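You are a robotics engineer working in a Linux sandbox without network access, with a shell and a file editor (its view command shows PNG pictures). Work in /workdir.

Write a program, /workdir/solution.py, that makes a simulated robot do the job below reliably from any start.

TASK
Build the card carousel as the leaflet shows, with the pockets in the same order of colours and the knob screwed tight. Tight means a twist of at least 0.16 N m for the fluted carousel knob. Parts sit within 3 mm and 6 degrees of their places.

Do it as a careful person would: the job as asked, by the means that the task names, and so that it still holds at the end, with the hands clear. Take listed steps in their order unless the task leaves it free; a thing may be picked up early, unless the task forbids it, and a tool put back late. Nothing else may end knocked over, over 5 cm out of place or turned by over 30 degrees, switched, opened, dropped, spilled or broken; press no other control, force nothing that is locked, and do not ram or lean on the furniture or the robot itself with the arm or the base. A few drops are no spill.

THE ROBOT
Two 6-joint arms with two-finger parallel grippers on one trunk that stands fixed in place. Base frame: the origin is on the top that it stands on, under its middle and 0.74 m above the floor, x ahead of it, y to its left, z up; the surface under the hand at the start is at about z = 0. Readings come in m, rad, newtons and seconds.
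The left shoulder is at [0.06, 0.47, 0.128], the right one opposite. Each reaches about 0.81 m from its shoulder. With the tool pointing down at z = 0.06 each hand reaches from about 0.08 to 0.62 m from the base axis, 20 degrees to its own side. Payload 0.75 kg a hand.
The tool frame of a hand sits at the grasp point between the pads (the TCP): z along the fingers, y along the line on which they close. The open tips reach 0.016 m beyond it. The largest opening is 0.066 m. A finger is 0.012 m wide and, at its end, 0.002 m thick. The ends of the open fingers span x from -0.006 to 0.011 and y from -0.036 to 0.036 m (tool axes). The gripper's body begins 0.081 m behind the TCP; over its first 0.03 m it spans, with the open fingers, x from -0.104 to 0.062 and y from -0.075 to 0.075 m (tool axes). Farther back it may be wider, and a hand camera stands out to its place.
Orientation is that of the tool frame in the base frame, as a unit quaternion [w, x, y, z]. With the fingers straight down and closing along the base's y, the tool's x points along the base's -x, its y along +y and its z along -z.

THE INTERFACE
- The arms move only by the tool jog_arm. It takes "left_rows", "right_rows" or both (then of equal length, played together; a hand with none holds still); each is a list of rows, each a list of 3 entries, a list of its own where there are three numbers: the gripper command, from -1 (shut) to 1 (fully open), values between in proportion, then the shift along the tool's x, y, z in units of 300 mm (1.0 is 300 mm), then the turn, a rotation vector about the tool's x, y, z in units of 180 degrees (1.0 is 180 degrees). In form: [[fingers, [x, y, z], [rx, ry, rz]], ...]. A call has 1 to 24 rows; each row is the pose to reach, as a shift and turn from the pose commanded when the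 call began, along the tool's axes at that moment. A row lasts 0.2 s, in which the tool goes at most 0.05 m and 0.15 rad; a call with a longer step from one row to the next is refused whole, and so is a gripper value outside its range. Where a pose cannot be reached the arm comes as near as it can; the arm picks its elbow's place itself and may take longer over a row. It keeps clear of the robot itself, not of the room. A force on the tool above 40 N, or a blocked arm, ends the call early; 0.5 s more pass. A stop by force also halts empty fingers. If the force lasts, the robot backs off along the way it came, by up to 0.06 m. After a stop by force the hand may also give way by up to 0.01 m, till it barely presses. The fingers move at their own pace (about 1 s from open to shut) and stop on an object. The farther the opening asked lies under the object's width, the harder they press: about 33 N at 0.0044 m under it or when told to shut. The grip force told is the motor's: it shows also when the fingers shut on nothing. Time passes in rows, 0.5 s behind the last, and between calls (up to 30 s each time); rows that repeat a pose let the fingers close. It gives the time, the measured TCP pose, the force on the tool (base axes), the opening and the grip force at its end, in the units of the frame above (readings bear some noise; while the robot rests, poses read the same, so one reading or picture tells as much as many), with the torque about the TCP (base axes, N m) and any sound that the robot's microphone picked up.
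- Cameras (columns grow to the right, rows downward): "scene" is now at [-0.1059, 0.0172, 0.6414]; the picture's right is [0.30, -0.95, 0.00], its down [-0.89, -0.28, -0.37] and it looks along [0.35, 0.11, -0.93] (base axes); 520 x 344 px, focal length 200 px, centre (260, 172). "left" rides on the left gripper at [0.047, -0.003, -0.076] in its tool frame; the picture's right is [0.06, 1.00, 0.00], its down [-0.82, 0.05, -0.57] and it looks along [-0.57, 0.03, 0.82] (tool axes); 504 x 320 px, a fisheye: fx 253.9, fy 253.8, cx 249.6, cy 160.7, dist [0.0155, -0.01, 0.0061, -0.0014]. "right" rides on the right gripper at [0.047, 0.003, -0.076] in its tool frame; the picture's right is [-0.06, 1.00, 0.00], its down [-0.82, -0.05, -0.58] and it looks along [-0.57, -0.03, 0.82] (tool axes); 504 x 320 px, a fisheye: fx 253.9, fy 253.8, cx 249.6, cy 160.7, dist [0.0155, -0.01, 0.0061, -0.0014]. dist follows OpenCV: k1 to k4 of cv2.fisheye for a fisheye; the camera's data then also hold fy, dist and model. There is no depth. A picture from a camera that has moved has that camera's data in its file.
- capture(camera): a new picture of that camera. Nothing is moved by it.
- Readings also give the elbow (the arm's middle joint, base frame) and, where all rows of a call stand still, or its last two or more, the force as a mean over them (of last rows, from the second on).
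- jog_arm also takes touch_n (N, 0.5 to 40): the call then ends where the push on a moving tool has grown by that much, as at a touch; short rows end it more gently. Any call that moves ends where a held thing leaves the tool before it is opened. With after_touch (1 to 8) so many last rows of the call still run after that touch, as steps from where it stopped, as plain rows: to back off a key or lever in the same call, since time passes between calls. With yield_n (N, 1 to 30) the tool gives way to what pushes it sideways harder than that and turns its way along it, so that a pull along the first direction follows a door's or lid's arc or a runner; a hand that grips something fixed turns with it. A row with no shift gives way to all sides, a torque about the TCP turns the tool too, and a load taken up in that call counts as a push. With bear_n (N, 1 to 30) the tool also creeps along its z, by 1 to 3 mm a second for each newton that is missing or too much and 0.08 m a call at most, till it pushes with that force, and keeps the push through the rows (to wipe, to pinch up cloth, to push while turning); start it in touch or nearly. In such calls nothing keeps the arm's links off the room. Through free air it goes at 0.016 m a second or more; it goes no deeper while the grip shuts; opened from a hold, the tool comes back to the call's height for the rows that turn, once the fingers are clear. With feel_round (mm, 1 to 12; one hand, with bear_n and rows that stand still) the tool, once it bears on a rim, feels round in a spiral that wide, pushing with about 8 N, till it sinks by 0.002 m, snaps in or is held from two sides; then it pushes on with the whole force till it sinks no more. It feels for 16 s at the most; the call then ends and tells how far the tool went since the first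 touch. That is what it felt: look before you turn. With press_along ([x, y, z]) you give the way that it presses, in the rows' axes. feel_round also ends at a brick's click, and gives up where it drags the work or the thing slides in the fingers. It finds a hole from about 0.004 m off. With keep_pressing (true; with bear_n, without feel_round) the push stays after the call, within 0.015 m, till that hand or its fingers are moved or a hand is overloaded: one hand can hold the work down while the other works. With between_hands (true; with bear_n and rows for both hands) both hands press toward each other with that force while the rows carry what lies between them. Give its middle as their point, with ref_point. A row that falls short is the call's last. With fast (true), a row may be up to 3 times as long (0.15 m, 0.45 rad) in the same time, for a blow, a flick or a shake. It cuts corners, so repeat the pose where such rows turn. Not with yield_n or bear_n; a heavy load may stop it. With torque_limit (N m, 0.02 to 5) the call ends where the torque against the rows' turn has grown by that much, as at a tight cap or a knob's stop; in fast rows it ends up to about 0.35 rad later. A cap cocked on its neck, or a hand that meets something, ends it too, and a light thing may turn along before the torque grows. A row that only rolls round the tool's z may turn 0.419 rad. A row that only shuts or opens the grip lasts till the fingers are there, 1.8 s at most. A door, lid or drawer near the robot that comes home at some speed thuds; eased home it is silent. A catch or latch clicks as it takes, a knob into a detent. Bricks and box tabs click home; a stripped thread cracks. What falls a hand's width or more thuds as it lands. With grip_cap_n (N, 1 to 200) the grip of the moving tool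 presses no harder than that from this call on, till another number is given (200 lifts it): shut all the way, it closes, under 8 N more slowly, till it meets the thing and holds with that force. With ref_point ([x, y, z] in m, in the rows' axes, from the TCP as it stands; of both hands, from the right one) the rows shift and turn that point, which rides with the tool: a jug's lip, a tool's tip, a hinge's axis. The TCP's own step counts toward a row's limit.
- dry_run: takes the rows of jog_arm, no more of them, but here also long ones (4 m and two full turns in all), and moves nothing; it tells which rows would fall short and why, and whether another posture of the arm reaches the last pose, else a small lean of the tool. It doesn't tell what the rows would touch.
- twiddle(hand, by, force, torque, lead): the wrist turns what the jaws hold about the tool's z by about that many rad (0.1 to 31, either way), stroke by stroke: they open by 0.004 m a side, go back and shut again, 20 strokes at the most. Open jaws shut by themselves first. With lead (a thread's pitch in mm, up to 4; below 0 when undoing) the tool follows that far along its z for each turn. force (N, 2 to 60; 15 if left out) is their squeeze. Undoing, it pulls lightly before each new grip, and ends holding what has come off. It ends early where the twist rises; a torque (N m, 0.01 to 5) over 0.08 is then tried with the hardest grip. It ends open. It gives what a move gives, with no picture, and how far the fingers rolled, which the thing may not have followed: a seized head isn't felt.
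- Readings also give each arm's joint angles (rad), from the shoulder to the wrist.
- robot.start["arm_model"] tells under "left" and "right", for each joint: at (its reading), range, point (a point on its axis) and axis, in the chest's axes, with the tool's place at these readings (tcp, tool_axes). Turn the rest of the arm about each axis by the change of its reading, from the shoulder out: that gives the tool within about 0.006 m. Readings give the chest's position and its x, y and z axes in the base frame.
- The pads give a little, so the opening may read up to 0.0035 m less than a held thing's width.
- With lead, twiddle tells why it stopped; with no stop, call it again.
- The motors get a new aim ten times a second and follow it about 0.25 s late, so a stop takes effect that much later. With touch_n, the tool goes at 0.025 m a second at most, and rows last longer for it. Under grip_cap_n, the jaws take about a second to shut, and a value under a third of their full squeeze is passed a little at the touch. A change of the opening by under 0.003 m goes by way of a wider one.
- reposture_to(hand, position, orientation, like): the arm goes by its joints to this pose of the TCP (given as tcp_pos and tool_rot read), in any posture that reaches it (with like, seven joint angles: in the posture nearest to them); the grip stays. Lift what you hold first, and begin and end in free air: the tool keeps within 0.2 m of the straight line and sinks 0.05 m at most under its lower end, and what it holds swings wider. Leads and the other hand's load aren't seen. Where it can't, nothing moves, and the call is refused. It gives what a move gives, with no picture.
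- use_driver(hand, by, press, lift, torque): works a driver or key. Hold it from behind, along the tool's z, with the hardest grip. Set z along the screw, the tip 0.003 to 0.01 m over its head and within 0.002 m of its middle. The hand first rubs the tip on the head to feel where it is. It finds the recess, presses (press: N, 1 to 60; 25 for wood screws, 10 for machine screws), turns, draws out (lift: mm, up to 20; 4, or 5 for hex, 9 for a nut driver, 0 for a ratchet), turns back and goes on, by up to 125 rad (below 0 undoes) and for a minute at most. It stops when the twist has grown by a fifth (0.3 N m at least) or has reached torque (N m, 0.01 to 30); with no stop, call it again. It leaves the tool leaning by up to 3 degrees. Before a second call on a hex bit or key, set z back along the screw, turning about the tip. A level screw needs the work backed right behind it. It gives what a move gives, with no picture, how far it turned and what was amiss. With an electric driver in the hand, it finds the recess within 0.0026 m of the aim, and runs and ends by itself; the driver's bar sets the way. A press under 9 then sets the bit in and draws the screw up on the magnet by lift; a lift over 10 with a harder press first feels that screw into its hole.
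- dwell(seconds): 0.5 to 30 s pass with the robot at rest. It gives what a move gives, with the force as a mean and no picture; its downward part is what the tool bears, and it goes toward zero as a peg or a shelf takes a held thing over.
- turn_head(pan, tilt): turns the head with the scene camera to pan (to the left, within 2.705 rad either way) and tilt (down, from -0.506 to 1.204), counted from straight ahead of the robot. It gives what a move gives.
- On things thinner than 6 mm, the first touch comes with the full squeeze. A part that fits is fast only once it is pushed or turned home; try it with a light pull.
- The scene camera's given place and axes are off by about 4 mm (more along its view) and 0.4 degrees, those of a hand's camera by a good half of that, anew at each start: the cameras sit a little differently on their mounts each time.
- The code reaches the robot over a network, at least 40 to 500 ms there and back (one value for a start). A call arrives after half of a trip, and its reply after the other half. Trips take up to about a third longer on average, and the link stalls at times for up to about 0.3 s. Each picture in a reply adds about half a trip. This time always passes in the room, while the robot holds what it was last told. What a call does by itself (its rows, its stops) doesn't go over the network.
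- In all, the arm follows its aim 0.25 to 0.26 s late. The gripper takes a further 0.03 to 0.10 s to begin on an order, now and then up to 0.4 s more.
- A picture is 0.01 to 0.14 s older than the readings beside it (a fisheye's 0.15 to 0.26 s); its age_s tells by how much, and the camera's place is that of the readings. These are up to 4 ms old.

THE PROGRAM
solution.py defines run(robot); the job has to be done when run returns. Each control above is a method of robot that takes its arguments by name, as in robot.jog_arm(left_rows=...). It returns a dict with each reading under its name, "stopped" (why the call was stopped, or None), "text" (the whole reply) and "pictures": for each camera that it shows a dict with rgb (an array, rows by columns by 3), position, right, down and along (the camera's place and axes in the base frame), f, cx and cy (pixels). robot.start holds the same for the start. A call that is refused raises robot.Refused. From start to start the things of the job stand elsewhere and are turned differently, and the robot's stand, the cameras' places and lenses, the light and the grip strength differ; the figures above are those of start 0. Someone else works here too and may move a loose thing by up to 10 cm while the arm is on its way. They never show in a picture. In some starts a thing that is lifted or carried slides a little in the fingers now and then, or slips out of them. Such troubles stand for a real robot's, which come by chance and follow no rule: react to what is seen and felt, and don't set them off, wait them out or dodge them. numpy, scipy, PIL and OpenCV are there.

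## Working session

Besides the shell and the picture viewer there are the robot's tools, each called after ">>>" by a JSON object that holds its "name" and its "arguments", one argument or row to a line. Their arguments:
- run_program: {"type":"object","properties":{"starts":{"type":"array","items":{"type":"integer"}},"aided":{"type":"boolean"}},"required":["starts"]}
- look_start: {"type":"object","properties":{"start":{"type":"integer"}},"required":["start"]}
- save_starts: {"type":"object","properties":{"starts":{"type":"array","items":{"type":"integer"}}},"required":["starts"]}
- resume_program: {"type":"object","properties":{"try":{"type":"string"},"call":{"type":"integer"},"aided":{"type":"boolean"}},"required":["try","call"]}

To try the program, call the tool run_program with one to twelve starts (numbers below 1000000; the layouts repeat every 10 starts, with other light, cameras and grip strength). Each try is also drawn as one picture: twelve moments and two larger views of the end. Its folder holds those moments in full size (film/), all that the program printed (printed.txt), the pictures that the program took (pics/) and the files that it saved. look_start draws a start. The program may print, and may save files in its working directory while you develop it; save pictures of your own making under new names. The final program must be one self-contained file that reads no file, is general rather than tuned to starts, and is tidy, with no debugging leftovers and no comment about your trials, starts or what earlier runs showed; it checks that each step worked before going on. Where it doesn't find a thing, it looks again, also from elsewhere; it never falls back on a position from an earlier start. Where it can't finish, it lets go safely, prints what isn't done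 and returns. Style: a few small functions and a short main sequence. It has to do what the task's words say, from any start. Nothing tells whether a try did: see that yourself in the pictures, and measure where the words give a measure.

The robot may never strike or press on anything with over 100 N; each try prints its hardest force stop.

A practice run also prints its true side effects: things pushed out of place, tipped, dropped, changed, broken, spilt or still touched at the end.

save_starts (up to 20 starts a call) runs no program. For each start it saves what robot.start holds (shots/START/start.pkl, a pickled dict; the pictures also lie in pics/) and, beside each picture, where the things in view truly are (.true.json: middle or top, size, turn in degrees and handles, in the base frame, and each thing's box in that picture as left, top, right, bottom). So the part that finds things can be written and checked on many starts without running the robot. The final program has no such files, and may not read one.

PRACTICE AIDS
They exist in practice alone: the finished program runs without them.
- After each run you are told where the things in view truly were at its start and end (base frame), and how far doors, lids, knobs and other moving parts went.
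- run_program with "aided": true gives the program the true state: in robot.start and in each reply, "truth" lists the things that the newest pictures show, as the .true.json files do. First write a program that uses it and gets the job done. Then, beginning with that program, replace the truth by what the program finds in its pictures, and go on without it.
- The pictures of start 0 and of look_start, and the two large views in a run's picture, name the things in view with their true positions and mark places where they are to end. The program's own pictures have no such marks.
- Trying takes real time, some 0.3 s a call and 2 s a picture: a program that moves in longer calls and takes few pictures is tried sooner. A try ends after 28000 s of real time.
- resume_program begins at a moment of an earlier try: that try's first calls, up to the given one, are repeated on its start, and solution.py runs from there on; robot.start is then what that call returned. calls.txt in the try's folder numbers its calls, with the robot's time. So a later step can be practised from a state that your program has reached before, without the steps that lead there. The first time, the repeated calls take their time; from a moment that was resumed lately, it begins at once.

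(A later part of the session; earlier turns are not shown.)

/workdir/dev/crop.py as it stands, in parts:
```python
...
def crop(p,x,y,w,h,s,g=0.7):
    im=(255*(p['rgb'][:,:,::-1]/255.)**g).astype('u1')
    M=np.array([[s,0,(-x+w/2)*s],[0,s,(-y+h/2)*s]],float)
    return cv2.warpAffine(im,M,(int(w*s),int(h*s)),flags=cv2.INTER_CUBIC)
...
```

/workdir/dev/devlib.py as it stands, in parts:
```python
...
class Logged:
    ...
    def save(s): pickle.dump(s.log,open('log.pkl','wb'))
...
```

```bash
cd /workdir && python3 - <<'E'
from PIL import Image, ImageDraw
import glob
ds=sorted(glob.glob('runs/060_start2*'))
W=Image.new('RGB',(4*400,3*300))
for i,d in enumerate(ds):
    f=sorted(glob.glob(d+'/film/*.png'))
    im=Image.open(d+'/film.png').convert('RGB').crop((960,400,1280,600))
    im=im.crop((90,30,250,150)).resize((400,300),Image.LANCZOS)
    ImageDraw.Draw(im).text((4,4),d[-3:],fill=(255,0,255))
    W.paste(im,((i%4)*400,(i//4)*300))
W.save('tmp/ends_060.png')
print(f)
E
grep -n "twiddle" runs/060_start219/calls.txt | cut -c1-250 | tail; tail -30 runs/060_start219/calls.txt | cut -c1-220
```

```text
['runs/060_start221/film/00_0s.png', 'runs/060_start221/film/01_45s.png', 'runs/060_start221/film/02_93s.png', 'runs/060_start221/film/03_137s.png', 'runs/060_start221/film/04_191s.png', 'runs/060_start221/film/05_288s.png', 'runs/060_start221/film/06_383s.png', 'runs/060_start221/film/07_570s.png', 'runs/060_start221/film/08_633s.png', 'runs/060_start221/film/09_715s.png', 'runs/060_start221/film/10_882s.png', 'runs/060_start221/film/11_989s.png']
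464 843.1 s jog_arm
465 844.1 s jog_arm
466 845.0 s jog_arm
467 846.0 s jog_arm
468 846.9 s jog_arm
469 847.9 s jog_arm
470 848.8 s jog_arm
471 849.7 s jog_arm
472 850.7 s jog_arm
473 851.6 s jog_arm
474 852.6 s jog_arm
475 853.5 s jog_arm
476 854.5 s jog_arm
477 855.4 s jog_arm
478 856.1 s jog_arm
479 857.1 s jog_arm
480 858.0 s jog_arm
481 859.0 s jog_arm
482 860.0 s jog_arm
483 860.9 s jog_arm
484 861.9 s jog_arm
485 862.8 s jog_arm
486 863.8 s jog_arm
487 864.5 s jog_arm
488 865.9 s jog_arm
489 867.4 s jog_arm
490 867.5 s capture
491 873.2 s jog_arm
492 878.6 s jog_arm
493 881.0 s jog_arm
```

View /workdir/tmp/ends_060.png

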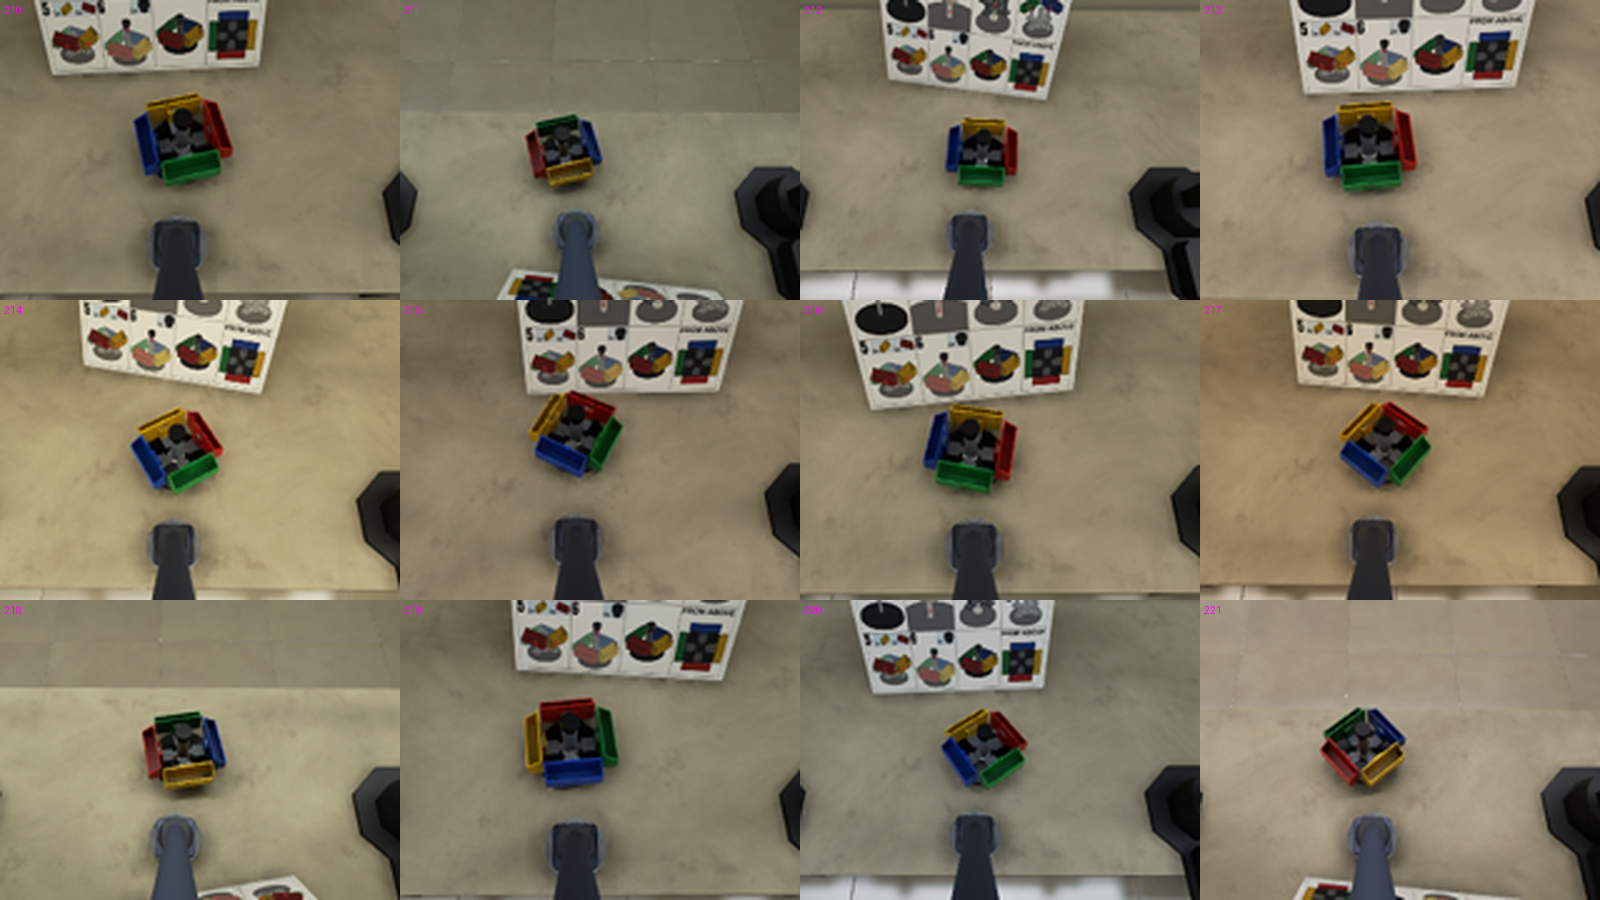

